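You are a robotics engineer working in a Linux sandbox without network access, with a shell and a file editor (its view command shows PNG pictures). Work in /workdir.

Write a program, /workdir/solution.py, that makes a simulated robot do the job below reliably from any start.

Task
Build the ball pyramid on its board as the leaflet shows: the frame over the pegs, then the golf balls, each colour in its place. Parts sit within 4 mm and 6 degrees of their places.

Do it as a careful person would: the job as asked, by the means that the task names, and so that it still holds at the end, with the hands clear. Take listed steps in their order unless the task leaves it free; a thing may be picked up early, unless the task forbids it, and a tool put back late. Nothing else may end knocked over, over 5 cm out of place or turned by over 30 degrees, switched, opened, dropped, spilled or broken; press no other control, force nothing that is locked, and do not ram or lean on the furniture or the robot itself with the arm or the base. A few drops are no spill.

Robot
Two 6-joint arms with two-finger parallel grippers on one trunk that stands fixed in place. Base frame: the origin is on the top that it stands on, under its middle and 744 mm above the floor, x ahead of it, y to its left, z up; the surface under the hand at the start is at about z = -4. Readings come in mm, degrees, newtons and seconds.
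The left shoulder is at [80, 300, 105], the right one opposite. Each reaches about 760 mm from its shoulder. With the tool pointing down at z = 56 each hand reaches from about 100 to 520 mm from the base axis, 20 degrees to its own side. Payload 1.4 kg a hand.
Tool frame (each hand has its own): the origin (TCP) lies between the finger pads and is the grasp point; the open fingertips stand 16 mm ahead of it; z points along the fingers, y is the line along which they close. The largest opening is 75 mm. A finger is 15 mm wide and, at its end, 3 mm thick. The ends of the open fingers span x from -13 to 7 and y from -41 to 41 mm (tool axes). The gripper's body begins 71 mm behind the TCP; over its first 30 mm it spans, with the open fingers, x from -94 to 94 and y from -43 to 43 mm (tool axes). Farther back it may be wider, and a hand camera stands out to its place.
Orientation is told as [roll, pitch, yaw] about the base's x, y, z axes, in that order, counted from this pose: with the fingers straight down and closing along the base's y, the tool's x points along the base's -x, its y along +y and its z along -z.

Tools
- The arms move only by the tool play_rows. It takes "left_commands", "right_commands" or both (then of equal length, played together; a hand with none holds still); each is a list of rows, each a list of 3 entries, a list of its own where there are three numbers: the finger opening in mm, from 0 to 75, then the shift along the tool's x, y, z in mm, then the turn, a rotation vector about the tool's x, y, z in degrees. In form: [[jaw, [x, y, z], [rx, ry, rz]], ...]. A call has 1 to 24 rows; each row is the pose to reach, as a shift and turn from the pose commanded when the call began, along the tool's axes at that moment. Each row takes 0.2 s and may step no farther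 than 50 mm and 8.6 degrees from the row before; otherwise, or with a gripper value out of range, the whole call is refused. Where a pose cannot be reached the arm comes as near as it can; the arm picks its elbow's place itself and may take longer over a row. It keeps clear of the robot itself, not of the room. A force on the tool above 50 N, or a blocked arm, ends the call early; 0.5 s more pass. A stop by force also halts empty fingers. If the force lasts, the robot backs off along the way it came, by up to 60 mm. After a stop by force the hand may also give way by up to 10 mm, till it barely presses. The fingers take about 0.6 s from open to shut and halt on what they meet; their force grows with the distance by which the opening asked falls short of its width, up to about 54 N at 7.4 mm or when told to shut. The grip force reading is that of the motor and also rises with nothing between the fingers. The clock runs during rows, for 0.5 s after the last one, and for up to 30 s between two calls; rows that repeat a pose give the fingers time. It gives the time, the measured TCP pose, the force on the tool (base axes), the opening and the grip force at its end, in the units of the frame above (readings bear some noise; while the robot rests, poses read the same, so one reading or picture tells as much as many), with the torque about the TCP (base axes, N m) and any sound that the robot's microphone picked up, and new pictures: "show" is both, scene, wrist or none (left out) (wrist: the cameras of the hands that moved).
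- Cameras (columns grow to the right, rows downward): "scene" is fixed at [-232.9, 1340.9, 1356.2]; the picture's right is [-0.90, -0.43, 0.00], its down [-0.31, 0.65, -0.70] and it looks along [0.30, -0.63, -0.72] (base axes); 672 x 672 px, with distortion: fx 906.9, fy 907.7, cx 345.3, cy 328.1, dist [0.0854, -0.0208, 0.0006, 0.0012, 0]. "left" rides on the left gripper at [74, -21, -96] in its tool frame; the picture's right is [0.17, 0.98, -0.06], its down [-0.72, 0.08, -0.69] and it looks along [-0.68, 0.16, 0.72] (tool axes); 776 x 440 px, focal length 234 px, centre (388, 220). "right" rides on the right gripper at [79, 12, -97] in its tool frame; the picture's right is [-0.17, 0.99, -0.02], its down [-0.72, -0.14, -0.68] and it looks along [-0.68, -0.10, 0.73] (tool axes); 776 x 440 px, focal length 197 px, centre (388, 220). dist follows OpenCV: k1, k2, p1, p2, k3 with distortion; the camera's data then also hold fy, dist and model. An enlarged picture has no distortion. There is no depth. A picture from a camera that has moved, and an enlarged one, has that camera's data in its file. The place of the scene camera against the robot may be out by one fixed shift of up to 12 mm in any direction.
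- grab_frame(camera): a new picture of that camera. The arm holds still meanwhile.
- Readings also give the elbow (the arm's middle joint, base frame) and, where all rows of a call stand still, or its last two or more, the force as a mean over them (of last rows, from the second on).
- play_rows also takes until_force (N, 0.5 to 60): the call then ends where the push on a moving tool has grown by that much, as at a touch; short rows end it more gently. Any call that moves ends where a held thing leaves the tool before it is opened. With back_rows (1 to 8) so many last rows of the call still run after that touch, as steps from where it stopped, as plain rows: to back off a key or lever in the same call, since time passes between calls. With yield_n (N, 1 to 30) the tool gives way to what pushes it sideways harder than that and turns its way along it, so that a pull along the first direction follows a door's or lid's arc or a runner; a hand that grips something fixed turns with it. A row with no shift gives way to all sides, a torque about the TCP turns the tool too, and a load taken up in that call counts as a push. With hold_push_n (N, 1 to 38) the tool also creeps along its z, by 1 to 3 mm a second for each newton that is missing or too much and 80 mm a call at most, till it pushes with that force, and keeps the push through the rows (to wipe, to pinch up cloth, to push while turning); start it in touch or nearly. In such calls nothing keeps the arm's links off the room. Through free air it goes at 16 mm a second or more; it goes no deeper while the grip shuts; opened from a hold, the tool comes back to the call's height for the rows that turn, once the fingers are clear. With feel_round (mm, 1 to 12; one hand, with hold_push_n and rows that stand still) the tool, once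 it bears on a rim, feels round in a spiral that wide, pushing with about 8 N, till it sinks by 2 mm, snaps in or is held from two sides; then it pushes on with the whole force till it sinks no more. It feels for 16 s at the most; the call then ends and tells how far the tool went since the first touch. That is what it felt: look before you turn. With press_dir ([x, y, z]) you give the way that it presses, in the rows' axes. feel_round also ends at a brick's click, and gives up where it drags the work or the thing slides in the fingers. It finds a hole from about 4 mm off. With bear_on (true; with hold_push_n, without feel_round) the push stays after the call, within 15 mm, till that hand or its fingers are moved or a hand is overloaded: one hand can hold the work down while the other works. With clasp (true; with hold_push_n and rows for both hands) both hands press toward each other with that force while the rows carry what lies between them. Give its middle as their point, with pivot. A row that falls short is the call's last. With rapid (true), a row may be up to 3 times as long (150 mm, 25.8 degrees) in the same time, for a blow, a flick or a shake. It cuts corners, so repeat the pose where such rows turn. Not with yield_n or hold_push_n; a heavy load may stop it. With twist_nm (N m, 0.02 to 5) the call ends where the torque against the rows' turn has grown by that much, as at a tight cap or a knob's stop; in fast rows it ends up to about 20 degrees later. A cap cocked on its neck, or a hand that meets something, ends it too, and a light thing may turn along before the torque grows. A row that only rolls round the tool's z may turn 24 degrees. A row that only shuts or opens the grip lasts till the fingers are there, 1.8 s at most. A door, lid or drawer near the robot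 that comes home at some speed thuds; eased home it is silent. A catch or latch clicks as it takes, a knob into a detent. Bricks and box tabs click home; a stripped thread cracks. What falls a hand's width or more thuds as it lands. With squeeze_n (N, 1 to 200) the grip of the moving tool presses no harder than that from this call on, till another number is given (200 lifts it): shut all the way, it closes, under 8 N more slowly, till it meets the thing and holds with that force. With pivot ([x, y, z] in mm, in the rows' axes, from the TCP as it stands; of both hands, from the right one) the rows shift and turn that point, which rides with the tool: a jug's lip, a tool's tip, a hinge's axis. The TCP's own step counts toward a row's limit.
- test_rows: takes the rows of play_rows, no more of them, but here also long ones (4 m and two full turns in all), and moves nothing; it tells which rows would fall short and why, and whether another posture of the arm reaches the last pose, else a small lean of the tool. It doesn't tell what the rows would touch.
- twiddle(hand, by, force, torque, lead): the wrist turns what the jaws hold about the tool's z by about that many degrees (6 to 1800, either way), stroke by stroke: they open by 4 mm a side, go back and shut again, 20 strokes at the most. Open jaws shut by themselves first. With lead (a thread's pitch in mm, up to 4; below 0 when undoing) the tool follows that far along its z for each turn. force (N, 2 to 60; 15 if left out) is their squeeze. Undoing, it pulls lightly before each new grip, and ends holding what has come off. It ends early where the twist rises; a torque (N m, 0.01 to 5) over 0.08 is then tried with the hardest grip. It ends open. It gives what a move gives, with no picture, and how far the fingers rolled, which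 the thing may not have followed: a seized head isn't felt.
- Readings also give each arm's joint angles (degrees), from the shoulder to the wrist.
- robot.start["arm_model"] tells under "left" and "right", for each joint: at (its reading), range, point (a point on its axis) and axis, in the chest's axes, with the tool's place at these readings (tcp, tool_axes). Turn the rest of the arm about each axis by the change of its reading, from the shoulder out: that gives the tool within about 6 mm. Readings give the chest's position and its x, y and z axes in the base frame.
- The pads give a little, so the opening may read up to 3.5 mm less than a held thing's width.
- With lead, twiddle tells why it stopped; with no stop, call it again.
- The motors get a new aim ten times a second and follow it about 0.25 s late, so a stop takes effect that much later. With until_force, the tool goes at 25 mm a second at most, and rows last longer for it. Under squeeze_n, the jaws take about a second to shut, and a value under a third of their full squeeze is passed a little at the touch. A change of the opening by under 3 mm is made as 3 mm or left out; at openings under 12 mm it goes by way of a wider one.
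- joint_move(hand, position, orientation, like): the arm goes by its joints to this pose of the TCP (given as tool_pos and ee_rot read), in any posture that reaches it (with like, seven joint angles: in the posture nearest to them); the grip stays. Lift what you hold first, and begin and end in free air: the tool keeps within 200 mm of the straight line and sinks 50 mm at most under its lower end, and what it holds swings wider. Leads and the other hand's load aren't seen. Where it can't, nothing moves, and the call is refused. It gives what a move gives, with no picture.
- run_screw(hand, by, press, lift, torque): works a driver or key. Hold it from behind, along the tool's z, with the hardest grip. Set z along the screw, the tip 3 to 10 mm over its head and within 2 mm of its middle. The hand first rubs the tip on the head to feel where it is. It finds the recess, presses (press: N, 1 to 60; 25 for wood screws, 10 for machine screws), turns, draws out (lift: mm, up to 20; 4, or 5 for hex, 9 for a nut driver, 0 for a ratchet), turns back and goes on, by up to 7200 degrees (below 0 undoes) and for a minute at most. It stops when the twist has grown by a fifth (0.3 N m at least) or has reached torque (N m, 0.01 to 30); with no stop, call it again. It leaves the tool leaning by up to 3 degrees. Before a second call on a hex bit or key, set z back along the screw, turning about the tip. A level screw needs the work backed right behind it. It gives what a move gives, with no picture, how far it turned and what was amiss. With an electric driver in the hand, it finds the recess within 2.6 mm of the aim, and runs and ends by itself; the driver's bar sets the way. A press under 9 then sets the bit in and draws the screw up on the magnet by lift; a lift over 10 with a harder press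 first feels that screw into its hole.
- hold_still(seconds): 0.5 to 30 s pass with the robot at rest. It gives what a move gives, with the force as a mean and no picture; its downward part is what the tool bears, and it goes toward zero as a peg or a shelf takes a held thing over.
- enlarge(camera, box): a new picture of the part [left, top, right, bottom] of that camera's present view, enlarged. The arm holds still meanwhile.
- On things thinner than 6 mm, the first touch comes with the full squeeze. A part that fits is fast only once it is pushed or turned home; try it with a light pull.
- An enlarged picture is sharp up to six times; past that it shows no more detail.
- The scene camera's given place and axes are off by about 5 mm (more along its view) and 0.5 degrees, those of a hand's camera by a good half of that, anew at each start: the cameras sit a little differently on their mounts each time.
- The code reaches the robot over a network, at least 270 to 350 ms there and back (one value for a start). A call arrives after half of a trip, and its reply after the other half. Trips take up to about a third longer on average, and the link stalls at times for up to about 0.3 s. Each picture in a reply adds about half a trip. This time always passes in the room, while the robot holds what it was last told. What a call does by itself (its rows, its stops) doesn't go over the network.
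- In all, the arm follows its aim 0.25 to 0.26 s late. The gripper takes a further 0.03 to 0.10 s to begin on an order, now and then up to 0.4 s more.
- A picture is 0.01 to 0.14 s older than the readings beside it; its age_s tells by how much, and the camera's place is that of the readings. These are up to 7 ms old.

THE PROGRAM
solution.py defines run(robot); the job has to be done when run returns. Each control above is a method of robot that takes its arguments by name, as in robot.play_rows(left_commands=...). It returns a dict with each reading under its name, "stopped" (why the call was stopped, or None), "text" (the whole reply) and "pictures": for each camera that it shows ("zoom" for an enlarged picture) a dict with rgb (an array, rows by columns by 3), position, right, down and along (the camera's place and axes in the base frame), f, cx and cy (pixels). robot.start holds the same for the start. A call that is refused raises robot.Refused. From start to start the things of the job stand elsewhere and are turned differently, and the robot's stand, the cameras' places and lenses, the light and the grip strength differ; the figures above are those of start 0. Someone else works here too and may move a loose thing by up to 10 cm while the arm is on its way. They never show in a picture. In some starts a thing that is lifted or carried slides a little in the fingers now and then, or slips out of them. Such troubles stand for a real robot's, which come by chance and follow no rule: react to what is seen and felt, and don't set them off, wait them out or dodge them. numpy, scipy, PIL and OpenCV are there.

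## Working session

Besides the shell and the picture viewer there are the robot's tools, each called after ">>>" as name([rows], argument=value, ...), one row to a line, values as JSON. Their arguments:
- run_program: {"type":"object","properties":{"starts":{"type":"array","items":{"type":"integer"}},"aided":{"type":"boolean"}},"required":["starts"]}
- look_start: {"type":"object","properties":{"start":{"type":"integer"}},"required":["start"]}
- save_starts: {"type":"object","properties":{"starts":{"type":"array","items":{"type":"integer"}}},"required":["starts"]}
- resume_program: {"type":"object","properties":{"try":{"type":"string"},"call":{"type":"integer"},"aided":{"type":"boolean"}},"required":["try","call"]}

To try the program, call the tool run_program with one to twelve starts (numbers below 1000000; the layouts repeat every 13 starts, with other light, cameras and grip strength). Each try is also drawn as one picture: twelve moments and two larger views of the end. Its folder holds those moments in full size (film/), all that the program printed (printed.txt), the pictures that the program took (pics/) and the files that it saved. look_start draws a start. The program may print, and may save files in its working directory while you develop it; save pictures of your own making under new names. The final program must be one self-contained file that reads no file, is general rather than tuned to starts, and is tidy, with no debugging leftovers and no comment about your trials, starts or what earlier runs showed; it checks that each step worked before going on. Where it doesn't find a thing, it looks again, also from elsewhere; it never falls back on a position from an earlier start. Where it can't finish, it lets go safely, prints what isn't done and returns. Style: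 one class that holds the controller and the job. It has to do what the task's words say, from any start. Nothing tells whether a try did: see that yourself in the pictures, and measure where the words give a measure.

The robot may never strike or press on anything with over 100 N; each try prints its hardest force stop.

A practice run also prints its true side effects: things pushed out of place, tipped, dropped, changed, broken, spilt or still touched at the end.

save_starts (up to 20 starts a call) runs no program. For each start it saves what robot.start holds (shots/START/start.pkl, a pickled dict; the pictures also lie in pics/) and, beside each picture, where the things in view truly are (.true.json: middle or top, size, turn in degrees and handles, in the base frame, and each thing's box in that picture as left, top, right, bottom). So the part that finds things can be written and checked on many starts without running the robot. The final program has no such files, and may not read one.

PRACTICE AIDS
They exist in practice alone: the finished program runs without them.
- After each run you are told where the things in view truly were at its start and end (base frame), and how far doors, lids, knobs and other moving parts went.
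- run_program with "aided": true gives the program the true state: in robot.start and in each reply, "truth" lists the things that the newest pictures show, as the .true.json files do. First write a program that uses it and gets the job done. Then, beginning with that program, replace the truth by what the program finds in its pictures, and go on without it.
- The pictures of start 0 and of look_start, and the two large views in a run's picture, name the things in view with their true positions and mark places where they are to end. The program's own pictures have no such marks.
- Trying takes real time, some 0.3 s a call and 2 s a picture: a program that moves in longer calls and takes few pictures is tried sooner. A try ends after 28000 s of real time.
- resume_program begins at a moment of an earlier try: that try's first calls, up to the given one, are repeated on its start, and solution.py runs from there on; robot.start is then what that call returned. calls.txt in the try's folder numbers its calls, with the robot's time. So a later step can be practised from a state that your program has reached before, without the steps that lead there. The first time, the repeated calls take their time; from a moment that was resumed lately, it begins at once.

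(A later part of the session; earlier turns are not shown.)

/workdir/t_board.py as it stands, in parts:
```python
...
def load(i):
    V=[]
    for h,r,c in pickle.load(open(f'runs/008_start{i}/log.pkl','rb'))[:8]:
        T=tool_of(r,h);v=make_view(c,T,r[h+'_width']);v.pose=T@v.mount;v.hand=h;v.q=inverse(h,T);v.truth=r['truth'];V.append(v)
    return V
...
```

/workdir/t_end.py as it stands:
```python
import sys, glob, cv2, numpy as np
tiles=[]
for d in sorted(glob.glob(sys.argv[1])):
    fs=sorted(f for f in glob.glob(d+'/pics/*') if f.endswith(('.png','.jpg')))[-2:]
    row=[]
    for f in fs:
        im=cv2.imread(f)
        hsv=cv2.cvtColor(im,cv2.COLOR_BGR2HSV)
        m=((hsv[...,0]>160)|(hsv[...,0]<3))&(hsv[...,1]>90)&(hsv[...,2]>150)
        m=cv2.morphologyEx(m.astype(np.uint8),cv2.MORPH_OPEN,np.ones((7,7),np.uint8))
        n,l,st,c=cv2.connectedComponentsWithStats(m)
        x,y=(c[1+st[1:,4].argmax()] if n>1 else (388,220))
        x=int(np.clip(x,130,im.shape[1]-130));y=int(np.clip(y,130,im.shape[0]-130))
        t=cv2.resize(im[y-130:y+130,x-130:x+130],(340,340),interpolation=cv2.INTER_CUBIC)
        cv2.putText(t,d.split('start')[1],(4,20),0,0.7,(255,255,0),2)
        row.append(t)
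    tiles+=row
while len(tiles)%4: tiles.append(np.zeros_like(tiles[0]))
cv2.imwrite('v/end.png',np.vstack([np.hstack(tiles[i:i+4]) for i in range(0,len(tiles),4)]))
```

```bash
cd /workdir && sed -n 860,1305p solution.py
```

```text
                                  self.scale * outside) for yaw in range(0, 180, 3)]
        field = cv2.blur(from_above(view, top, mask)[1], (3, 3))[..., None]
        inland = cv2.erode(self.top, np.ones((9 + raised // 2,) * 2))
        return [self.thing(kind, pose)
                for score, pose in best_matches(field, patterns, 5, inland) if score > 0.35]

    def stray_seeds(self, view, kind):
        """Rough fits of unlisted rails that may lie on any face, raised or aslant."""
        eye, (_, saturation, brightness) = view.pose[:3, 3], cv2.split(view.hsv)
        likeness = 5 * saturation if kind == "light" else 1.7 * brightness
        mask, unlike_board = coloured(view, kind), np.clip(2.6 - likeness, 0, 1.6)
        for rail in self.scene():
            if rail.kind == kind:
                known = cv2.convexHull(np.int32(project(view, outline(rail, eye)[:, :3])))
                cv2.fillConvexPoly(mask, known, 0)
        seeds, fits = self.rail_seeds(view, kind, mask), []
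        for raised in (20, 40):
            seeds += self.rail_seeds(view, kind, mask * unlike_board, raised)
        for seed in seeds:
            middle, along = seed.pose[:3, 3], seed.pose[:3, 0]
            for slant, roll in corners((0, 0.15, -0.15, 0.3, -0.3), ROLLS):
                pose = lying(middle, along + slant * unit(eye - middle)) @ turn(roll, 0, 0)
                if norm(eye - middle) < 440 and core(moved(seed, pose))[0][:, 2].min() > self.table:
                    fits.append(self.fit(view, [moved(seed, pose)], [], ASLANT, 10, 3))
        whole = [fit for fit in fits if shows_ends(view, fit)]
        return sorted(whole, key=lambda fit: -fit.overall * min(fit.shown, 150))[:4]

    def flat(self, rail, eye):
        """A rail put flat on the table, where it shows in the same place to the eye."""
        rail = moved(rail, squared(rail, slope=0))
        return moved(rail, slid(rail.pose, eye, self.table + extent(rail, 2) / 2))

    def raised(self, thing):
        return thing.pose[2, 3] - extent(thing, 2) / 2 > self.table + 3

    def variants(self, view, thing):
        """A thing as it is listed; a rail that shows whole also on its other faces and flat."""
        if thing.kind in BALL_COLOURS or not shows_ends(view, thing):
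            return [thing]
        rails = [moved(thing, thing.pose @ shift(along, 0, 0) @ turn(roll, 0, 0))
                 for along, roll in corners((0, 7, -7), ROLLS)]
        flat = [self.flat(rail, view.pose[:3, 3]) for rail in rails]
        return flat + rails if self.raised(thing) else flat

    def beside(self, thing):
        """The things of the scene, but for what lies in this one's place."""
        return [other for other in self.scene()
                if other.kind in ("board", "leaflet") or overlap(thing, other) < 0.4]

    def confirm(self, view, guess):
        """A ball or a rail fitted from a rough pose; None if the view doesn't bear it out."""
        others, stray = self.beside(guess), rolled(guess) or self.raised(guess)
        if guess.kind in BALL_COLOURS:
            spread, least = (0.05, 0.05, 3, 8, 8, 3), (20, 0.7, 0.82)
        elif self.raised(guess):
            spread, least = ASLANT, (90, 0.62, 0.79)
        else:
            spread = (0.05, 0.05, 3, 8, 8, 0.5)
            least = (90, 0.47, 0.78) if stray else (60, 0.5, 0.74)
        fit = self.fit(view, [guess], others, spread, 6, 3)
        if np.less((fit.shown, fit.support, fit.overall), least).any():
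            return None
        shades = self.shades(view, fit, fit.kind, others)
        lowest = self.table + extent(fit, 2) / 2 - 1
        fit.pose = slid(fit.pose, view.pose[:3, 3], max(fit.pose[2, 3], lowest))
        fit.merit = fit.overall + fit.support / 3 - (12 / fit.shown if stray else 0)
        return fit if shades.sum() > 0.5 * max(len(shades), 15) and fit.doubt[3, 3] < 16 else None

    def map_table(self, view):
        """Note where the bare table shows, and where its top ends."""
        self.bare |= from_above(view, self.table, coloured(view, "table"))[1] > 0.5
        patches = cv2.morphologyEx(self.bare, cv2.MORPH_OPEN, np.ones((7, 7)))
        borders = cv2.findContours(patches, cv2.RETR_EXTERNAL, cv2.CHAIN_APPROX_SIMPLE)[0]
        if borders:
            least = max(map(cv2.contourArea, borders)) / 10
            cells = np.vstack([border for border in borders if cv2.contourArea(border) > least])
            self.top = cv2.fillConvexPoly(0 * patches, cv2.convexHull(cells), 1)

    def missing(self):
        """The kinds of which fewer are listed as loose than are still needed."""
        needed = collections.Counter(step.kind for step in self.steps if not step.done)
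        return needed - collections.Counter(thing.kind for thing in self.loose)

    def gone(self, view, thing):
        """Whether a view shows the table in a thing's place, and not the thing's outline."""
        others = without(self.scene(), thing)
        return (self.shades(view, thing, "table", others).sum() > 25
                and self.fit(view, [thing], others, (0.05, 0.05, 1, 4, 4, 1), 4).overall < 0.75)

    def observe(self, view):
        """Bring the table's map and the loose things up to date with a view."""
        self.map_table(view)
        self.loose = [thing for thing in self.loose if not self.gone(view, thing)]
        for thing in sorted(self.loose, key=lambda thing: -thing.pose[2, 3]):
            if apart(view.pose, thing.pose)[1] < max(thing.range, NEAR):
                self.consider(view, self.variants(view, thing), thing)
        seeds, heights = [], self.ball_heights()
        for kind in BALL_COLOURS:
            seeds += [self.thing(kind, shift(*middle))
                      for middle in ball_seeds(view, kind, heights, self.scale * BALL)]
        for kind in sorted({step.kind for step in self.steps if not step.done} & set(RAIL_HOLE)):
            seeds += self.rail_seeds(view, kind, coloured(view, kind))
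        for seed in seeds:
            if not any(overlap(seed, thing) > 0.4 and getattr(thing, "shot", view.shot) is view.shot
                       for thing in self.scene()):
                self.consider(view, [seed])

    def seek_strays(self, view):
        """Look in a view for missing rails, however they lie."""
        for kind in sorted(self.missing().keys() & RAIL_HOLE.keys()):
            self.consider(view, [variant for seed in self.stray_seeds(view, kind)
                                 for variant in self.variants(view, seed)])

    def consider(self, view, guesses, listed=None):
        """Enter the guess that a view bears out best, if it lies loose on the table."""
        fits = [self.confirm(view, guess)
                for guess in guesses if on_grid(self.top, guess.pose[:3, 3])]
        seen = max(filter(None, fits), key=lambda fit: fit.merit, default=None)
        if seen and not any(overlap(seen, part) > 0.4 or in_line(view, seen, part)
                            for part in self.pyramid()):
            self.enter(seen, listed)

    def enter(self, seen, listed=None):
        """List a thing as loose, or renew its entry unless that was made from much nearer."""
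        same = [thing for thing in self.loose if thing is listed or overlap(seen, thing) > 0.4]
        if not same:
            self.loose.append(seen)
        elif seen.range < max(min(thing.range for thing in same), NEAR):
            entry, *doubles = sorted(same, key=lambda thing: thing is not listed)
            vars(entry).update(vars(seen))
            self.loose = functools.reduce(without, doubles, self.loose)

    # ------------------------------------------------------------ learning the scene

    def note_board(self, fit):
        """Keep a sighting of the board, free of scale, for the calibration."""
        seen = inv(true_camera(fit.shot, self.arms[fit.shot.hand].faults)) @ fit.pose
        seen[:3, 3] /= fit.scale
        doubt = fit.doubt + np.diag([0.13, 0.13, 0.1, 0.45, 0.45, 0.55]) ** 2
        self.sightings.append((fit.shot, seen, inv(np.linalg.cholesky(doubt))))

    def calibrate(self):
        """Solve for the arms' faults, the scale, the table's height and the board's place.

        Returns how badly each sighting fits, in standard deviations.
        """
        def adopt(x):
            for arm, part in zip(self.arms.values(), x[5:].reshape(2, -1)):
                arm.faults = FAULT_MEAN + FAULT_SPREAD * part
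            self.scale, self.table = 1 + 0.05 * x[3], TABLE_GUESS + 5 * x[4]
            top = self.table + self.scale * BOARD_HIGH
            pose = shift(*place[3:5] + 5 * x[:2], top) @ turn(0, 0, place[2] + x[2])
            self.board = self.thing("board", pose)
            errors = []
            for shot, seen, weigh in self.sightings:
                camera = true_camera(shot, self.arms[shot.hand].faults)
                board = camera @ shift(*(self.scale - 1) * seen[:3, 3]) @ seen
                errors.append(weigh @ twist(inv(pose) @ board))
            return np.array(errors)

        def misfit(x):
            errors = adopt(x)
            size = (errors ** 2).sum(1, keepdims=True) / 30 + 1e-9
            astray = [(self.tool(arm, MID_REACH) - forward(hand, MID_REACH))[:3, 3] / 3
                      for hand, arm in self.arms.items()]
            return np.r_[np.ravel(errors * np.sqrt(np.log1p(size) / size)), np.ravel(astray), x[3:]]

        place = twist(self.board.pose)
        best = least_squares(misfit, np.zeros(5 + 2 * len(FAULT_MEAN)), ftol=1e-4, max_nfev=40).x
        return np.sqrt((adopt(best) ** 2).mean(1))

    def lookouts(self, arm, pose):
        """Some clear postures from which a hand's camera sees a place as large as the board."""
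        marks = apply(pose, corners(range(-100, 101, 50), range(-110, 91, 50), (0,)))
        middle, solids = pose[:3, 3], self.obstacles(arm)
        lens, options = arm.lens, []
        for _ in range(20000):
            q = self.random.uniform([-120, -35, 45, -10, -40, -110], [120, 55, 150, 85, 40, 110])
            q[0] = self.bearing(arm, middle) + q[0] / 3
            lens.q = q
            lens.pose = true_camera(lens, arm.faults)
            sight = lens.pose[:3, 3] - middle
            if (norm(sight) < 380 and sight[2] > max(0.7 * norm(sight), 200)
                    and sample(lens.open, project(lens, marks)).mean() > 0.9
                    and self.clearance(arm, q, arm.jaw, solids) > 55):
                options.append(Record(**vars(lens)))
            if len(options) > 100:
                break
        return options

    def viewpoints(self, arm, pose, count):
        """Lookouts that are as unlike as can be."""
        options, chosen = [lookout.q for lookout in self.lookouts(arm, pose)], [arm.q]
        while options and len(chosen) <= count:
            gaps = norm((np.array(options)[:, None] - chosen) / [1, 1, 1, 1, 1, 2], axis=2)
            chosen.append(options[gaps.min(1).argmax()])
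        return sorted(chosen[1:], key=lambda q: abs(q[5] - arm.q[5]))

    def tour(self, arm, postures):
        """The views from those of these postures that the arm gets to."""
        return (self.look(arm) for q in postures if self.travel(arm, q, NARROW))

    def survey(self):
        """Shots of the table from above, all round both arms; from other places each time."""
        offset = next(self.offsets)
        return [self.shoot(arm) for arm in self.arms.values() for swing in SURVEY_SWINGS
                if self.travel(arm, MIRROR[arm.hand] * (SURVEY + (swing + offset) * SWING), NARROW)]

    def learn_scene(self):
        """Find the board, calibrate both arms on it and list the things on the table."""
        self.board, self.leaflet, self.sightings = None, None, []
        shots = self.survey()
        self.board = self.thing("board", np.eye(4))
        fits = list(filter(None, map(self.search_board, self.views(shots))))
        self.board = max(fits, key=lambda fit: (fit.support - 0.8) * fit.shown, default=None)
        if not fits:
            return False
        for fit in fits:
            if norm(apart(self.board.pose, fit.pose) * [5, 1]) < 90:
                self.note_board(fit)
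        self.calibrate()
        if not self.find_leaflet(shots):
            return False
        for arm in reversed(self.arms.values()):
            for view in self.tour(arm, self.viewpoints(arm, self.board.pose, 6)):
                shots.append(view.shot)
                fit = self.fit_board(view, self.board.pose) or self.search_board(view)
                if fit:
                    self.note_board(fit)
                    self.calibrate()
        misfits = self.calibrate()
        sound = [shot.hand for (shot, _, _), misfit in zip(self.sightings, misfits) if misfit < 3]
        if min(map(sound.count, SIDE)) < 5 or not self.find_leaflet(shots):
            return False
        for view in self.views(shots):
            self.map_table(view)
        for view in self.views(shots):
            self.observe(view)
        return True

    def find_leaflet(self, shots):
        fits = [fit for view in self.views(shots) for fit in self.search_leaflet(view)]
        self.leaflet = max(fits, key=lambda fit: fit.support * fit.shown, default=None)
        return self.leaflet is not None

    # ------------------------------------------------------------ planning

    def bearing(self, arm, point):
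        x, y = point[:2] - SHOULDER[:2] * [1, SIDE[arm.hand]]
        return np.degrees(np.arctan2(y, x))

    def stretch(self, arm, thing):
        return norm(thing.pose[:2, 3] - SHOULDER[:2] * [1, SIDE[arm.hand]])

    def nearest_arm(self, thing):
        return min(self.arms.values(), key=lambda arm: self.stretch(arm, thing))

    def obstacles(self, arm, but=None):
        """What an arm has to keep clear of while the other one is parked."""
        other = self.partner(arm).hand
        return (solids_of(without(self.scene(), but)) + mast_solids()
                + arm_solids(other, MIRROR[other] * PARKED))

    def clearance(self, arm, q, jaw, solids):
        """The least room round a hand and its forearm, less a margin that grows from the tips.

        An arm that is nearly stretched out has no room either.
        """
        frames = arm_frames(arm.hand, q + joint_error(arm.faults, q))
        shoulder, elbow, wrist, palm, tool = foot_error(arm.hand, arm.faults) @ frames
        camera = apply(arm.lens.mount, corners((-14, 14), (-14, 14), (-32, -4)))
        local = np.vstack([gripper_points(round(jaw)), camera, camera * [0.5, 1, 1] - [0, 0, 15]])
        hand, margin = apply(tool, local), 0.05 * (FINGERTIP - local[:, 2])
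        links = np.vstack([np.linspace(elbow[:3, 3], wrist[:3, 3], 5),
                           apply(palm, [(0, 0, 0), (-60, 0, 0)])])
        gaps = distance(np.vstack([hand, links]), solids) - np.r_[margin, np.full(len(links), 50)]
        own = distance(apply(forward(arm.hand, q), local),
                       guard_solids() + arm_solids(arm.hand, q)[1:3]) - margin
        floor = np.r_[3 * (hand[:, 2] - self.table - margin), links[:, 2] - self.table - 50]
        bend = 5 * (FULL_STRETCH - norm((wrist - shoulder)[:3, 3]))
        return min(gaps.min(), own.min(), floor.min(), bend)

    def route(self, arm, goal):
        """Postures that lead to the goal, drawn up and in as far as it takes to pass clear."""
        def room(q):
            gaps = [distance(points, solids).min() - radius
                    for points, radius in map(core, self.carried(arm, q))]
            return min(gaps + [self.clearance(arm, q, max(arm.jaw, arm.width), solids)])

        def drawn_in(q, part):
            return q + part * (PARKED - q) * [0, 1, 1, 1, 1, 0]

        solids, ends = self.obstacles(arm), (arm.aim, goal)
        known = [(self.tool(arm, q)[:3, 3], room(q)) for q in ends]
        routes = []
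        for parts in sorted(itertools.product((0, 0.25, 0.55, 1), repeat=2), key=sum):
            knots = [ends[0], *map(drawn_in, ends, parts), goal]
            spare = np.inf
            for a, b in zip(knots, knots[1:]):
                count = 2 + int(abs((b - a) / [5, 5, 5, 10, 10, 15]).max())
                for q in np.linspace(a, b, count)[1:]:
                    here = self.tool(arm, q)[:3, 3]
                    need = min(30, *(had - 4 + 0.15 * norm(here - end) for end, had in known))
                    spare = min(spare, room(q) - need)
            routes.append((spare, knots[1:]))
            if spare >= 0:
                break
        spare, knots = max(routes, key=lambda route: route[0])
        return knots if spare > -20 else None

    def transfer(self, arm, goal):
        if norm(goal - arm.aim) < 0.01:
            return True
        knots = self.route(arm, goal)
        return bool(knots) and self.move(arm, knots)

    def park(self, arm):
        return self.transfer(arm, MIRROR[arm.hand] * PARKED)

    def travel(self, arm, goal, jaw=None):
        """Park the other arm, then take this one to a posture, and its empty fingers to jaw."""
        arm.jaw = arm.jaw if arm.held or jaw is None else jaw
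        return self.park(self.partner(arm)) and self.transfer(arm, goal)

    def turnings(self, arm, thing):
        """The poses that look like a thing's own, with how awkward each is for the arm."""
        if thing.kind in RAIL_HOLE:
            poses = enumerate([thing.pose, squared(thing)])
            return [(awkward, pose @ turn(0, 0, yaw))
                    for awkward, pose in poses for yaw in (0, 180)]
        facing = shift(*thing.pose[:3, 3]) @ turn(0, 0, self.bearing(arm, thing.pose[:3, 3]))
        angles = corners((-35, -20, -8, 4, 15, 25, 35, 45, 53, 60), (-22, 0, 22),
                         np.arange(-112.5, 113, 7.5))
        if self.stretch(arm, thing) > FAR:
            angles = np.vstack([angles, corners(range(46, 63, 2), (-9, 0, 9), range(-48, 49, 4))])
        return [(abs(lean - 15) / 15 + abs(aside) / 20 + abs(roll) / 90,
                 facing @ turn(0, -lean, 0) @ turn(aside, 0, 0) @ turn(0, 0, roll))
                for lean, aside, roll in angles]

    def grips(self, thing):
        """The poses in the tool's frame in which a thing may be held, with their drawbacks.

        A ball that is hard to reach is held by the very tips.  An upright rail is held deep and
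        with one end under the camera; an overturned one by the upper half of its middle, so that
        it can be tipped.
        """
        if thing.kind in BALL_COLOURS:
            return [(0, shift(0, 0, 6) @ TOOL_DOWN), (8, shift(2, 0, 10) @ TOOL_DOWN)]
        roll, grips = rolled(thing), []
        tips, handiest = (1, 0) if roll else (3.5 - self.scale * RAIL_HIGH / 2, 28)
        for lean, along in corners((-25, -12, 0, 12, 25, 38), (-25, 0, 15, 28, 42)):
            up = tips + (gripper_points(0) @ turn(0, -lean, 0)[2, :3]).max()
            tool = shift(-along * self.scale, 0, up) @ turn(0, -lean, 0) @ TOOL_DOWN
            grips += [((abs(lean + 3) + abs(along - handiest)) / 12, inv(tool) @ turn(side, 0, 0))
                      for side in {roll, -roll % 360}]
        return sorted(grips, key=lambda grip: grip[0])

    def approach(self, arm, tool):
        """The postures from a tool pose straight up, then back along the fingers."""
        return [self.posture(arm, shift(0, 0, up) @ tool @ shift(0, 0, -back))
                for up, back in ((0, 0), (12, 0), (RISE, 0), (RISE + 5, 20), (RISE + 10, 40))]

    def reach(self, arm, thing, grip, solids, placing, former=None):
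        """The best way for an arm to take or leave a thing in its pose with this grip, or None.

        It keeps close to a former way, and shuns those that have failed.
        """
        width = extent(moved(thing, grip), 1)
        drops = (0, 2, 4, 7) if placing else (0,)
        jaws = ((0, width + 12), (0.5, width + 6)) if placing else ((0, width + 16), (3, width + 8))
        turnings = [(awkward, pose @ inv(grip)) for awkward, pose in self.turnings(arm, thing)]
        if former:
            turnings = [(apart(former.tool, tool)[0] / 4, tool) for _, tool in turnings]
        options = [(awkward + narrow + drop / 2, shift(0, 0, drop) @ tool, drop, jaw)
                   for awkward, tool in turnings for drop in drops for narrow, jaw in jaws]
        nearby = [part for part in solids if distance(thing.pose[:3, 3], [part]) < 90]
        best = Record(cost=np.inf)
        for cost, tool, drop, jaw in sorted(options, key=lambda option: option[0]):
            if cost >= best.cost:
                break
            if joint_room(self.posture(arm, tool)) < 1:
                continue
            hand = apply(tool, gripper_points(round(jaw)))
            cost += 4 * (not on_grid(self.bare, hand[hand[:, 2] < self.table + TRAY_HIGH]).all())
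            cost += sum(5 * np.exp(-norm(apart(failed, tool) / 30) ** 2) for failed in self.mishaps)
            room = distance(hand, nearby).min()
            if room < 0 or cost + ROOM - room >= best.cost:
                continue
            postures = self.approach(arm, tool)
            slack = min(map(joint_room, postures))
            points, radius = core(moved(thing, self.tool(arm, postures[3]) @ grip))
            room = min(ROOM, slack, distance(points, nearby).min() - radius)
            for q in postures:
                if room > 0 and cost + ROOM - room < best.cost:
                    room = min(room, self.clearance(arm, q, jaw, solids))
            if room > 0 and cost + ROOM - room < best.cost:
                best = Record(cost=cost + ROOM - room, tool=tool, drop=drop, jaw=jaw,
                              hover=postures[-1])
        return best if best.cost < np.inf else None

    def way(self, arm, thing, grip, former=None):
        """A way to take a thing or to leave the held one; failing that, one that may graze."""
        solids, placing = self.obstacles(arm, thing), arm.held is not None
        return (self.reach(arm, thing, grip, solids, placing, former)
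                or self.reach(arm, thing, grip, thinned(solids, 2), placing, former))

    def plan(self, thing, goals, limit):
        """The best arm and grip to carry a thing to one of the goals, or None within the limit."""
        best = Record(cost=limit)
        for arm in self.arms.values():
            solids = self.obstacles(arm, thing)
            within = [goal for goal in goals
                      if max(self.stretch(arm, thing), self.stretch(arm, goal)) < OUT_OF_REACH]
            for cost, grip in self.grips(thing):
                taking = within and cost < best.cost and self.reach(arm, thing, grip, solids, False)
                for goal in within if taking else ():
                    leaving = self.reach(arm, goal, grip, solids, True)
                    if leaving and cost + taking.cost + leaving.cost < best.cost:
                        best = Record(cost=cost + taking.cost + leaving.cost, arm=arm, grip=grip,
                                      thing=thing, goal=goal)
        return best if best.cost < limit else None

    def free_spots(self, thing, near, count):
        """A thing as it would be let go at bare places of the table, those near a point first."""
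        inland = cv2.erode(self.top, np.ones((25, 25)), borderValue=0)
        room = CELL * cv2.distanceTransform(self.bare & inland, cv2.DIST_L2, 3)
        middles = grid_at(self.table + extent(thing, 2) / 2)[::8, ::8].reshape(-1, 3)
        solids, spots = solids_of(without(self.scene(), thing)), []
        for middle in sorted(middles, key=lambda middle: norm(middle[:2] - near)):
            for yaw in (0, 30, -30, 60, -60, 90) if thing.kind in RAIL_HOLE else (0,):
                spot = moved(thing, shift(*middle) @ turn(0, 0, yaw))
                points, radius = core(spot)
                if (on_grid(room, points).min() > radius + 20
                        and distance(points, solids + solids_of(spots)).min() > radius + 25):
                    spots.append(spot)
            if len(spots) >= count:
                break
        spots = [moved(spot, spot.pose @ turn(roll, 0, 0))
                 for spot in spots for roll in TIPPING[abs(rolled(thing))]]
        for spot in spots:
            spot.pose[2, 3] = self.table + extent(spot, 2) / 2
        return spots

    # ------------------------------------------------------------ checking

    def locate_board(self, view):
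```

```bash
cd /workdir && cmp solution.py v/final_019.py && echo same; cat runs/019_start104/pics/436_left.json; cut -d' ' -f4- runs/019_start104/calls.txt | sort | uniq -c; cat runs/019_start104/printed.txt
```

```text
same
{"position": [276.5, 171.3, 322.2], "right": [0.3506, -0.9215, 0.167], "down": [-0.9093, -0.2923, 0.2961], "along": [-0.224, -0.2557, -0.9404], "f": 196.1, "cx": 388.0, "cy": 220.0, "age_s": 0.031}    391 play_rows
The pyramid is built.
```

>>> run_program(starts=[110,111,112,113,114,116])

```text
start 110: the program ran to its end; ended at 990 s after 366 calls; force stops 0; side effects: none; picture: runs/020_start110/film.png
truly, at the start (base frame, mm): pyramid board middle [303.0, -251.0, 13.0], turned -177.0 degrees; dark rail middle [335.0, -116.0, 2.0], turned 3.0 degrees; light rail middle [428.0, -412.0, 2.0], turned 15.0 degrees; dark rail middle [353.0, -26.0, 2.0], turned 7.0 degrees; light rail middle [293.0, -495.0, 2.0], turned 11.0 degrees; orange golf ball middle [109.0, -156.0, 14.0], turned -120.0 degrees; white golf ball middle [347.0, -554.0, 19.0], turned -54.0 degrees; orange golf ball middle [555.0, 123.0, 14.0], turned -13.0 degrees; white golf ball middle [567.0, -627.0, 14.0], turned -38.0 degrees; white golf ball middle [495.0, -187.0, 14.0], turned -157.0 degrees; white golf ball middle [290.0, -568.0, 19.0], turned 49.0 degrees; orange golf ball middle [106.0, 179.0, 14.0], turned 36.0 degrees; white golf ball middle [155.0, -421.0, 14.0], turned -13.0 degrees; orange golf ball middle [529.0, -473.0, 14.0], turned -137.0 degrees; yellow golf ball middle [162.0, -24.0, 14.0], turned 89.0 degrees; yellow golf ball middle [156.0, -698.0, 14.0], turned 64.0 degrees
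truly, at the end (base frame, mm): pyramid board middle [303.0, -251.0, 13.0], turned -177.0 degrees; dark rail middle [389.0, -258.0, 22.0], turned 92.0 degrees; light rail middle [300.0, -182.0, 23.0], turned 3.0 degrees; dark rail middle [218.0, -265.0, 22.0], turned 93.0 degrees; light rail middle [307.0, -341.0, 23.0], turned 3.0 degrees; orange golf ball middle [262.0, -307.0, 29.0], turned 152.0 degrees; white golf ball middle [347.0, -259.0, 29.0], turned -5.0 degrees; orange golf ball middle [258.0, -220.0, 29.0], turned -42.0 degrees; white golf ball middle [304.0, -261.0, 29.0], turned 4.0 degrees; white golf ball middle [306.0, -305.0, 29.0], turned 104.0 degrees; white golf ball middle [260.0, -263.0, 29.0], turned 67.0 degrees; orange golf ball middle [345.0, -216.0, 29.0], turned -49.0 degrees; white golf ball middle [302.0, -218.0, 29.0], turned 160.0 degrees; orange golf ball middle [349.0, -303.0, 29.0], turned -125.0 degrees; yellow golf ball middle [325.0, -239.0, 55.0], turned 67.0 degrees; yellow golf ball middle [281.0, -241.0, 55.0], turned -122.0 degrees
The pyramid is built.

start 111: the program ran to its end; ended at 965 s after 379 calls; force stops 0; side effects: none; picture: runs/020_start111/film.png
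truly, at the start (base frame, mm): pyramid board middle [255.0, 229.0, 16.0], turned -88.0 degrees; dark rail middle [343.0, 383.0, 3.0], turned -13.0 degrees; light rail middle [270.0, 82.0, 3.0], turned -3.0 degrees; dark rail middle [285.0, 445.0, 3.0], turned -3.0 degrees; light rail middle [260.0, 11.0, 3.0], turned -4.0 degrees; orange golf ball middle [116.0, 429.0, 17.0], turned -5.0 degrees; white golf ball middle [323.0, -300.0, 17.0], turned 134.0 degrees; orange golf ball middle [380.0, 697.0, 17.0], turned 152.0 degrees; white golf ball middle [555.0, -56.0, 17.0], turned -167.0 degrees; white golf ball middle [116.0, 651.0, 17.0], turned -24.0 degrees; white golf ball middle [246.0, -90.0, 22.0], turned -95.0 degrees; orange golf ball middle [207.0, 678.0, 17.0], turned 12.0 degrees; white golf ball middle [99.0, 3.0, 17.0], turned 27.0 degrees; orange golf ball middle [468.0, 13.0, 17.0], turned -38.0 degrees; yellow golf ball middle [573.0, 572.0, 17.0], turned -163.0 degrees; yellow golf ball middle [65.0, -105.0, 17.0], turned 155.0 degrees
truly, at the end (base frame, mm): pyramid board middle [255.0, 229.0, 16.0], turned -88.0 degrees; dark rail middle [263.0, 324.0, 26.0], turned 2.0 degrees; light rail middle [179.0, 225.0, 26.0], turned -88.0 degrees; dark rail middle [270.0, 135.0, 26.0], turned 2.0 degrees; light rail middle [353.0, 233.0, 26.0], turned -88.0 degrees; orange golf ball middle [220.0, 179.0, 34.0], turned -167.0 degrees; white golf ball middle [266.0, 229.0, 34.0], turned -157.0 degrees; orange golf ball middle [316.0, 183.0, 34.0], turned -180.0 degrees; white golf ball middle [268.0, 181.0, 34.0], turned -126.0 degrees; white golf ball middle [314.0, 231.0, 34.0], turned -121.0 degrees; white golf ball middle [218.0, 227.0,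 34.0], turned -35.0 degrees; orange golf ball middle [312.0, 279.0, 34.0], turned -17.0 degrees; white golf ball middle [264.0, 277.0, 34.0], turned 141.0 degrees; orange golf ball middle [216.0, 275.0, 34.0], turned 39.0 degrees; yellow golf ball middle [289.0, 254.0, 63.0], turned 163.0 degrees; yellow golf ball middle [241.0, 252.0, 63.0], turned -103.0 degrees
The pyramid is built.

start 112: the program ran to its end; ended at 944 s after 359 calls; force stops 0; side effects: none; picture: runs/020_start112/film.png
truly, at the start (base frame, mm): pyramid board middle [282.0, -275.0, 11.0], turned -99.0 degrees; dark rail middle [295.0, -101.0, -2.0], turned -16.0 degrees; light rail middle [184.0, -430.0, -2.0], turned 171.0 degrees; dark rail middle [129.0, 135.0, -2.0], turned 75.0 degrees; light rail middle [314.0, -489.0, -2.0], turned -4.0 degrees; orange golf ball middle [411.0, 162.0, 12.0], turned -8.0 degrees; white golf ball middle [321.0, -569.0, 17.0], turned -171.0 degrees; orange golf ball middle [43.0, -105.0, 12.0], turned 175.0 degrees; white golf ball middle [292.0, -741.0, 12.0], turned 9.0 degrees; white golf ball middle [313.0, 174.0, 12.0], turned 155.0 degrees; white golf ball middle [137.0, -508.0, 12.0], turned 172.0 degrees; orange golf ball middle [306.0, -37.0, 12.0], turned -42.0 degrees; white golf ball middle [518.0, -671.0, 12.0], turned -147.0 degrees; orange golf ball middle [448.0, -320.0, 12.0], turned 11.0 degrees; yellow golf ball middle [477.0, -83.0, 12.0], turned 109.0 degrees; yellow golf ball middle [35.0, -505.0, 12.0], turned -157.0 degrees
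truly, at the end (base frame, mm): pyramid board middle [282.0, -275.0, 11.0], turned -99.0 degrees; dark rail middle [279.0, -367.0, 20.0], turned -9.0 degrees; light rail middle [210.0, -264.0, 20.0], turned -99.0 degrees; dark rail middle [306.0, -187.0, 20.0], turned -9.0 degrees; light rail middle [375.0, -290.0, 20.0], turned 81.0 degrees; orange golf ball middle [345.0, -238.0, 28.0], turned -25.0 degrees; white golf ball middle [300.0, -231.0, 28.0], turned -75.0 degrees; orange golf ball middle [332.0, -329.0, 28.0], turned 67.0 degrees; white golf ball middle [293.0, -277.0, 28.0], turned 113.0 degrees; white golf ball middle [247.0, -270.0, 28.0], turned 88.0 degrees; white golf ball middle [286.0, -322.0, 28.0], turned 171.0 degrees; orange golf ball middle [240.0, -315.0, 28.0], turned -138.0 degrees; white golf ball middle [339.0, -283.0, 28.0], turned -103.0 degrees; orange golf ball middle [254.0, -224.0, 28.0], turned 139.0 degrees; yellow golf ball middle [273.0, -250.0, 55.0], turned 155.0 degrees; yellow golf ball middle [267.0, -296.0, 55.0], turned -56.0 degrees
The pyramid is built.

start 113: the program ran to its end; ended at 1049 s after 392 calls; force stops 0; side effects: none; picture: runs/020_start113/film.png
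truly, at the start (base frame, mm): pyramid board middle [236.0, -200.0, 17.0], turned -88.0 degrees; dark rail middle [233.0, -56.0, 4.0], turned -6.0 degrees; light rail middle [248.0, -373.0, 4.0], turned 4.0 degrees; dark rail middle [227.0, -2.0, 4.0], turned -9.0 degrees; light rail middle [290.0, -417.0, 4.0], turned 2.0 degrees; orange golf ball middle [68.0, 138.0, 17.0], turned 50.0 degrees; white golf ball middle [425.0, -266.0, 17.0], turned 153.0 degrees; orange golf ball middle [241.0, 298.0, 17.0], turned -104.0 degrees; white golf ball middle [549.0, -447.0, 17.0], turned -1.0 degrees; white golf ball middle [-1.0, -185.0, 17.0], turned 55.0 degrees; white golf ball middle [100.0, -533.0, 17.0], turned -91.0 degrees; orange golf ball middle [528.0, 142.0, 17.0], turned -125.0 degrees; white golf ball middle [431.0, -399.0, 17.0], turned -80.0 degrees; orange golf ball middle [339.0, -649.0, 17.0], turned -62.0 degrees; yellow golf ball middle [391.0, -4.0, 17.0], turned -51.0 degrees; yellow golf ball middle [209.0, -669.0, 17.0], turned 20.0 degrees
truly, at the end (base frame, mm): pyramid board middle [236.0, -200.0, 17.0], turned -88.0 degrees; dark rail middle [249.0, -289.0, 26.0], turned -178.0 degrees; light rail middle [164.0, -202.0, 26.0], turned 92.0 degrees; dark rail middle [243.0, -110.0, 26.0], turned -178.0 degrees; light rail middle [329.0, -197.0, 26.0], turned 92.0 degrees; orange golf ball middle [200.0, -155.0, 33.0], turned 85.0 degrees; white golf ball middle [248.0, -245.0, 33.0], turned 81.0 degrees; orange golf ball middle [290.0, -152.0, 33.0], turned 174.0 degrees; white golf ball middle [247.0, -199.0, 33.0], turned 95.0 degrees; white golf ball middle [245.0, -154.0, 33.0], turned -54.0 degrees; white golf ball middle [292.0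, -198.0, 33.0], turned -2.0 degrees; orange golf ball middle [203.0, -246.0, 33.0], turned 153.0 degrees; white golf ball middle [201.0, -201.0, 33.0], turned -44.0 degrees; orange golf ball middle [293.0, -243.0, 33.0], turned -45.0 degrees; yellow golf ball middle [270.0, -221.0, 60.0], turned -76.0 degrees; yellow golf ball middle [225.0, -223.0, 60.0], turned 91.0 degrees
The pyramid is built.

start 114: the program ran to its end; ended at 1037 s after 370 calls; force stops 0; side effects: none; picture: runs/020_start114/film.png
truly, at the start (base frame, mm): pyramid board middle [275.0, 206.0, 17.0], turned -83.0 degrees; dark rail middle [326.0, 44.0, 5.0], turned -23.0 degrees; light rail middle [273.0, 357.0, 5.0], turned -8.0 degrees; dark rail middle [281.0, 402.0, 5.0], turned -10.0 degrees; light rail middle [313.0, -35.0, 5.0], turned -11.0 degrees; orange golf ball middle [330.0, 653.0, 18.0], turned 153.0 degrees; white golf ball middle [92.0, -11.0, 18.0], turned -139.0 degrees; orange golf ball middle [470.0, 384.0, 18.0], turned 156.0 degrees; white golf ball middle [494.0, -263.0, 18.0], turned 97.0 degrees; white golf ball middle [485.0, 265.0, 18.0], turned -157.0 degrees; white golf ball middle [527.0, -68.0, 18.0], turned -9.0 degrees; orange golf ball middle [511.0, 655.0, 18.0], turned 149.0 degrees; white golf ball middle [543.0, -133.0, 18.0], turned -76.0 degrees; orange golf ball middle [296.0, -246.0, 18.0], turned -161.0 degrees; yellow golf ball middle [165.0, 451.0, 18.0], turned 123.0 degrees; yellow golf ball middle [39.0, -126.0, 18.0], turned 15.0 degrees
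truly, at the end (base frame, mm): pyramid board middle [275.0, 206.0, 17.0], turned -83.0 degrees; dark rail middle [295.0, 123.0, 26.0], turned 7.0 degrees; light rail middle [363.0, 216.0, 26.0], turned 97.0 degrees; dark rail middle [275.0, 292.0, 26.0], turned 7.0 degrees; light rail middle [207.0, 198.0, 26.0], turned -83.0 degrees; orange golf ball middle [237.0, 245.0, 33.0], turned 101.0 degrees; white golf ball middle [328.0, 212.0, 33.0], turned -33.0 degrees; orange golf ball middle [247.0, 159.0, 33.0], turned 16.0 degrees; white golf ball middle [242.0, 202.0, 33.0], turned -143.0 degrees; white golf ball middle [290.0, 164.0, 33.0], turned 113.0 degrees; orange golf ball middle [333.0, 169.0, 33.0], turned 111.0 degrees; white golf ball middle [280.0, 250.0, 33.0], turned 0.0 degrees; orange golf ball middle [323.0, 255.0, 33.0], turned -59.0 degrees; yellow golf ball middle [304.0, 231.0, 59.0], turned 96.0 degrees; yellow golf ball middle [309.0, 188.0, 59.0], turned 48.0 degrees; yellow golf ball middle [261.0, 226.0, 59.0], turned -33.0 degrees
The pyramid is built.

start 116: the program ran to its end; ended at 967 s after 374 calls; force stops 0; side effects: none; picture: runs/020_start116/film.png
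truly, at the start (base frame, mm): pyramid board middle [263.0, 290.0, 14.0], turned -82.0 degrees; dark rail middle [241.0, 449.0, 2.0], turned -5.0 degrees; light rail middle [228.0, 100.0, 2.0], turned 175.0 degrees; dark rail middle [283.0, 485.0, 2.0], turned -7.0 degrees; light rail middle [249.0, 30.0, 2.0], turned 7.0 degrees; orange golf ball middle [94.0, 429.0, 15.0], turned -20.0 degrees; white golf ball middle [317.0, -34.0, 20.0], turned -3.0 degrees; orange golf ball middle [27.0, 705.0, 15.0], turned 171.0 degrees; white golf ball middle [441.0, 158.0, 15.0], turned -163.0 degrees; white golf ball middle [436.0, 440.0, 15.0], turned -14.0 degrees; white golf ball middle [146.0, -123.0, 15.0], turned 13.0 degrees; orange golf ball middle [556.0, 573.0, 15.0], turned 94.0 degrees; white golf ball middle [476.0, -195.0, 15.0], turned -157.0 degrees; orange golf ball middle [464.0, 74.0, 15.0], turned -130.0 degrees; yellow golf ball middle [468.0, 530.0, 15.0], turned -68.0 degrees; yellow golf ball middle [314.0, -222.0, 15.0], turned 145.0 degrees
truly, at the end (base frame, mm): pyramid board middle [263.0, 290.0, 14.0], turned -82.0 degrees; dark rail middle [286.0, 203.0, 23.0], turned 8.0 degrees; light rail middle [192.0, 280.0, 23.0], turned 98.0 degrees; dark rail middle [262.0, 380.0, 23.0], turned 8.0 degrees; light rail middle [355.0, 303.0, 23.0], turned -82.0 degrees; orange golf ball middle [235.0, 240.0, 30.0], turned 109.0 degrees; white golf ball middle [229.0, 285.0, 30.0], turned 67.0 degrees; orange golf ball middle [325.0, 253.0, 30.0], turned 44.0 degrees; white golf ball middle [268.0, 336.0, 30.0], turned -66.0 degrees; white golf ball middle [280.0, 247.0, 30.0], turned -93.0 degrees; white golf ball middle [319.0, 298.0, 30.0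], turned 92.0 degrees; orange golf ball middle [313.0, 342.0, 30.0], turned 112.0 degrees; white golf ball middle [274.0, 291.0, 30.0], turned -104.0 degrees; orange golf ball middle [223.0, 330.0, 30.0], turned -53.0 degrees; yellow golf ball middle [248.0, 311.0, 58.0], turned -55.0 degrees; yellow golf ball middle [293.0, 317.0, 58.0], turned -143.0 degrees
The pyramid is built.
```

```bash
cd /workdir; python3 t_end.py 'runs/020_*'
```

```text
(no output)
```

View /workdir/v/end.png

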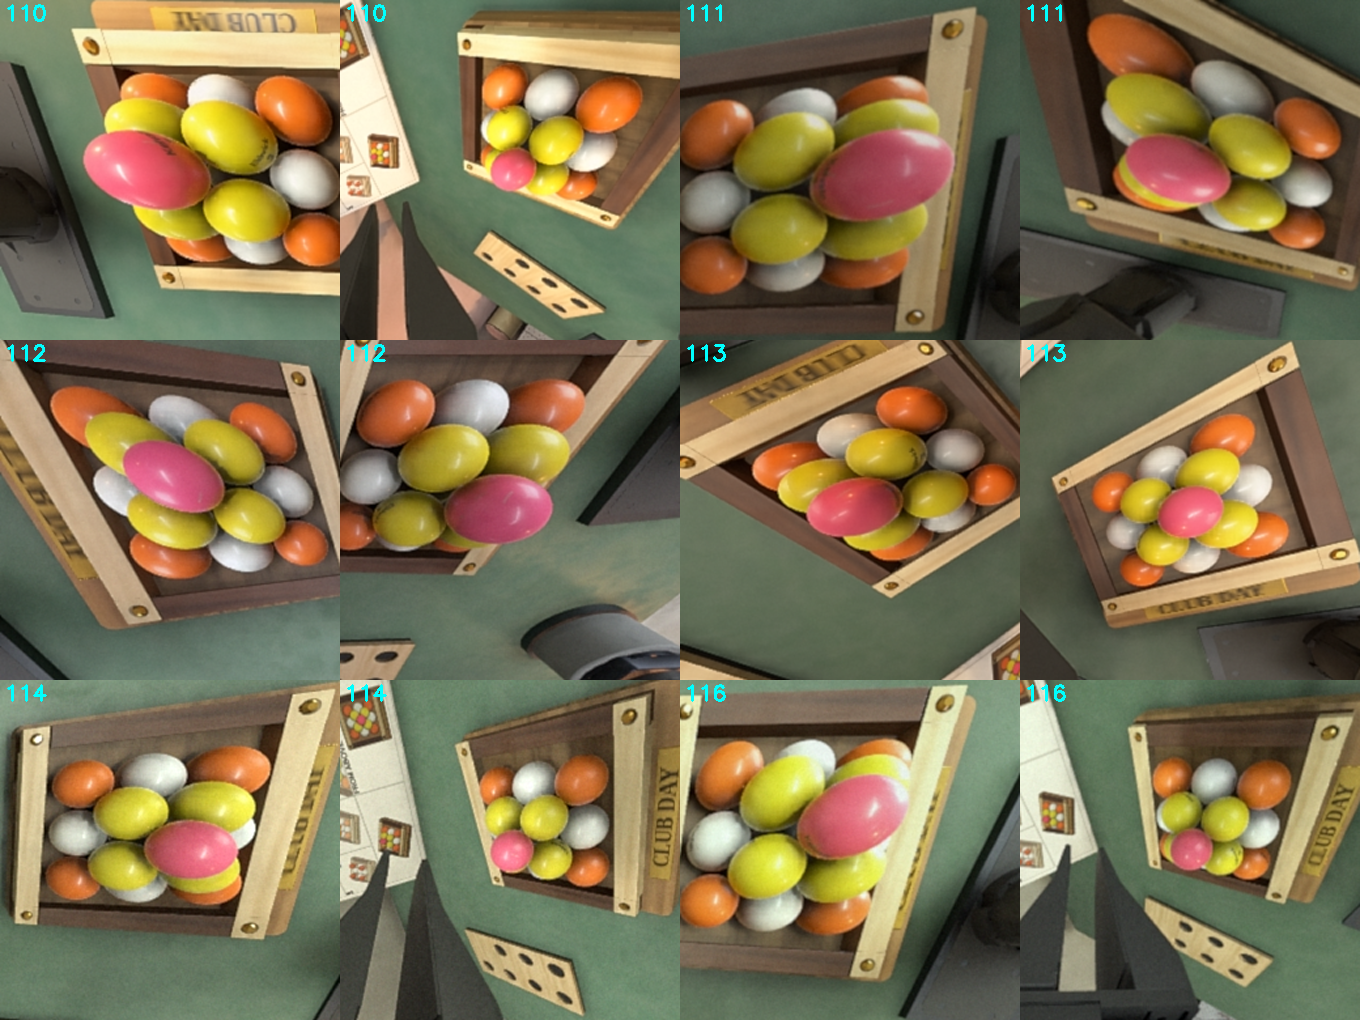

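```bash
cd /workdir && cat > t_leaf13.py <<'EOF'
import glob, cv2, numpy as np, json, os
import importlib.util
spec=importlib.util.spec_from_file_location('S','v/final_019.py'); S=importlib.util.module_from_spec(spec); spec.loader.exec_module(S)
tiles=[]
for d in sorted(glob.glob('runs/019_*')+glob.glob('runs/020_*'),key=lambda d:d[-3:]):
    best=(0,None)
    for f in sorted(glob.glob(d+'/pics/*.png')):
        if 'scene' in f: continue
        im=cv2.imread(f); j=json.load(open(f[:-3]+'json'))
        g=cv2.GaussianBlur(im,(0,0),1).min(2)
        for th in (120,150,180):
            m=cv2.morphologyEx(np.uint8(g>th),cv2.MORPH_CLOSE,np.ones((5,5),np.uint8))
            for c in cv2.findContours(m,cv2.RETR_EXTERNAL,cv2.CHAIN_APPROX_SIMPLE)[0]:
                a=cv2.contourArea(c)
                if a<12000: continue
                q=cv2.approxPolyDP(cv2.convexHull(c),8,True)[:,0].astype(float)
                if len(q)!=4 or a<0.93*cv2.contourArea(np.float32(q)) or q.min()<3 or q[:,0].max()>772 or q[:,1].max()>436: continue
                R=np.c_[j['right'],j['down'],j['along']]
                rays=np.c_[(q-[j['cx'],j['cy']])/j['f'],np.ones(4)]@R.T
                dep=np.linalg.svd((rays*np.array([[1],[-1],[1],[-1]])).T)[2][-1]; dep=dep*np.sign(dep[0])
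                P=rays*dep[:,None]
                o=np.argsort(-P[:,2]); top=sorted(o[:2],key=lambda i:-P[i,1]); bot=sorted(o[2:],key=lambda i:-P[i,1])
                u=P[top[1]]-P[top[0]]; v=P[bot[0]]-P[top[0]]
                if abs(np.linalg.norm(u)/np.linalg.norm(v)-1.414)>0.12 or abs(-v[2]/np.linalg.norm(v)-0.857)>0.1 or P[:,0].mean()<0 or abs(u[1])<0.7*np.linalg.norm(u): continue
                q=q[top+bot]
                sc=min(np.linalg.norm(q[0]-q[1])/1.41,np.linalg.norm(q[2]-q[3])/1.41,np.linalg.norm(q[0]-q[2]),np.linalg.norm(q[1]-q[3]))
                if sc>best[0]: best=(sc,cv2.warpPerspective(im,cv2.getPerspectiveTransform(np.float32(q),np.float32([[0,0],[400,0],[0,283],[400,283]])),(400,283),flags=cv2.INTER_CUBIC))
    t=best[1] if best[1] is not None else np.zeros((283,400,3),np.uint8)
    cv2.putText(t,d[-3:],(340,22),0,0.7,(255,0,0),2); tiles.append(t); print(d,round(best[0]))
while len(tiles)%4: tiles.append(np.zeros_like(tiles[0]))
cv2.imwrite('v/leaf13.png',np.vstack([np.hstack(tiles[i:i+4]) for i in range(0,len(tiles),4)]))
EOF
python3 t_leaf13.py; ls runs/019_start104/pics | head -8; cat runs/019_start104/pics/000_left.json
```

```text
runs/019_start104 117
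runs/019_start105 86
runs/019_start106 101
runs/019_start107 71
runs/019_start108 0
runs/019_start109 0
runs/020_start110 74
runs/020_start111 0
runs/020_start112 0
runs/020_start113 0
runs/020_start114 0
runs/019_start115 108
runs/020_start116 0
000_left.json
000_left.png
000_right.json
000_right.png
000_scene.json
000_scene.png
005_left.json
005_left.png
{"position": [320.8, 283.7, 214.6], "right": [-0.2098, 0.9757, 0.0628], "down": [0.7563, 0.1212, 0.6428], "along": [0.6196, 0.1823, -0.7634], "f": 196.1, "cx": 388.0, "cy": 220.0, "age_s": 0.023}
```

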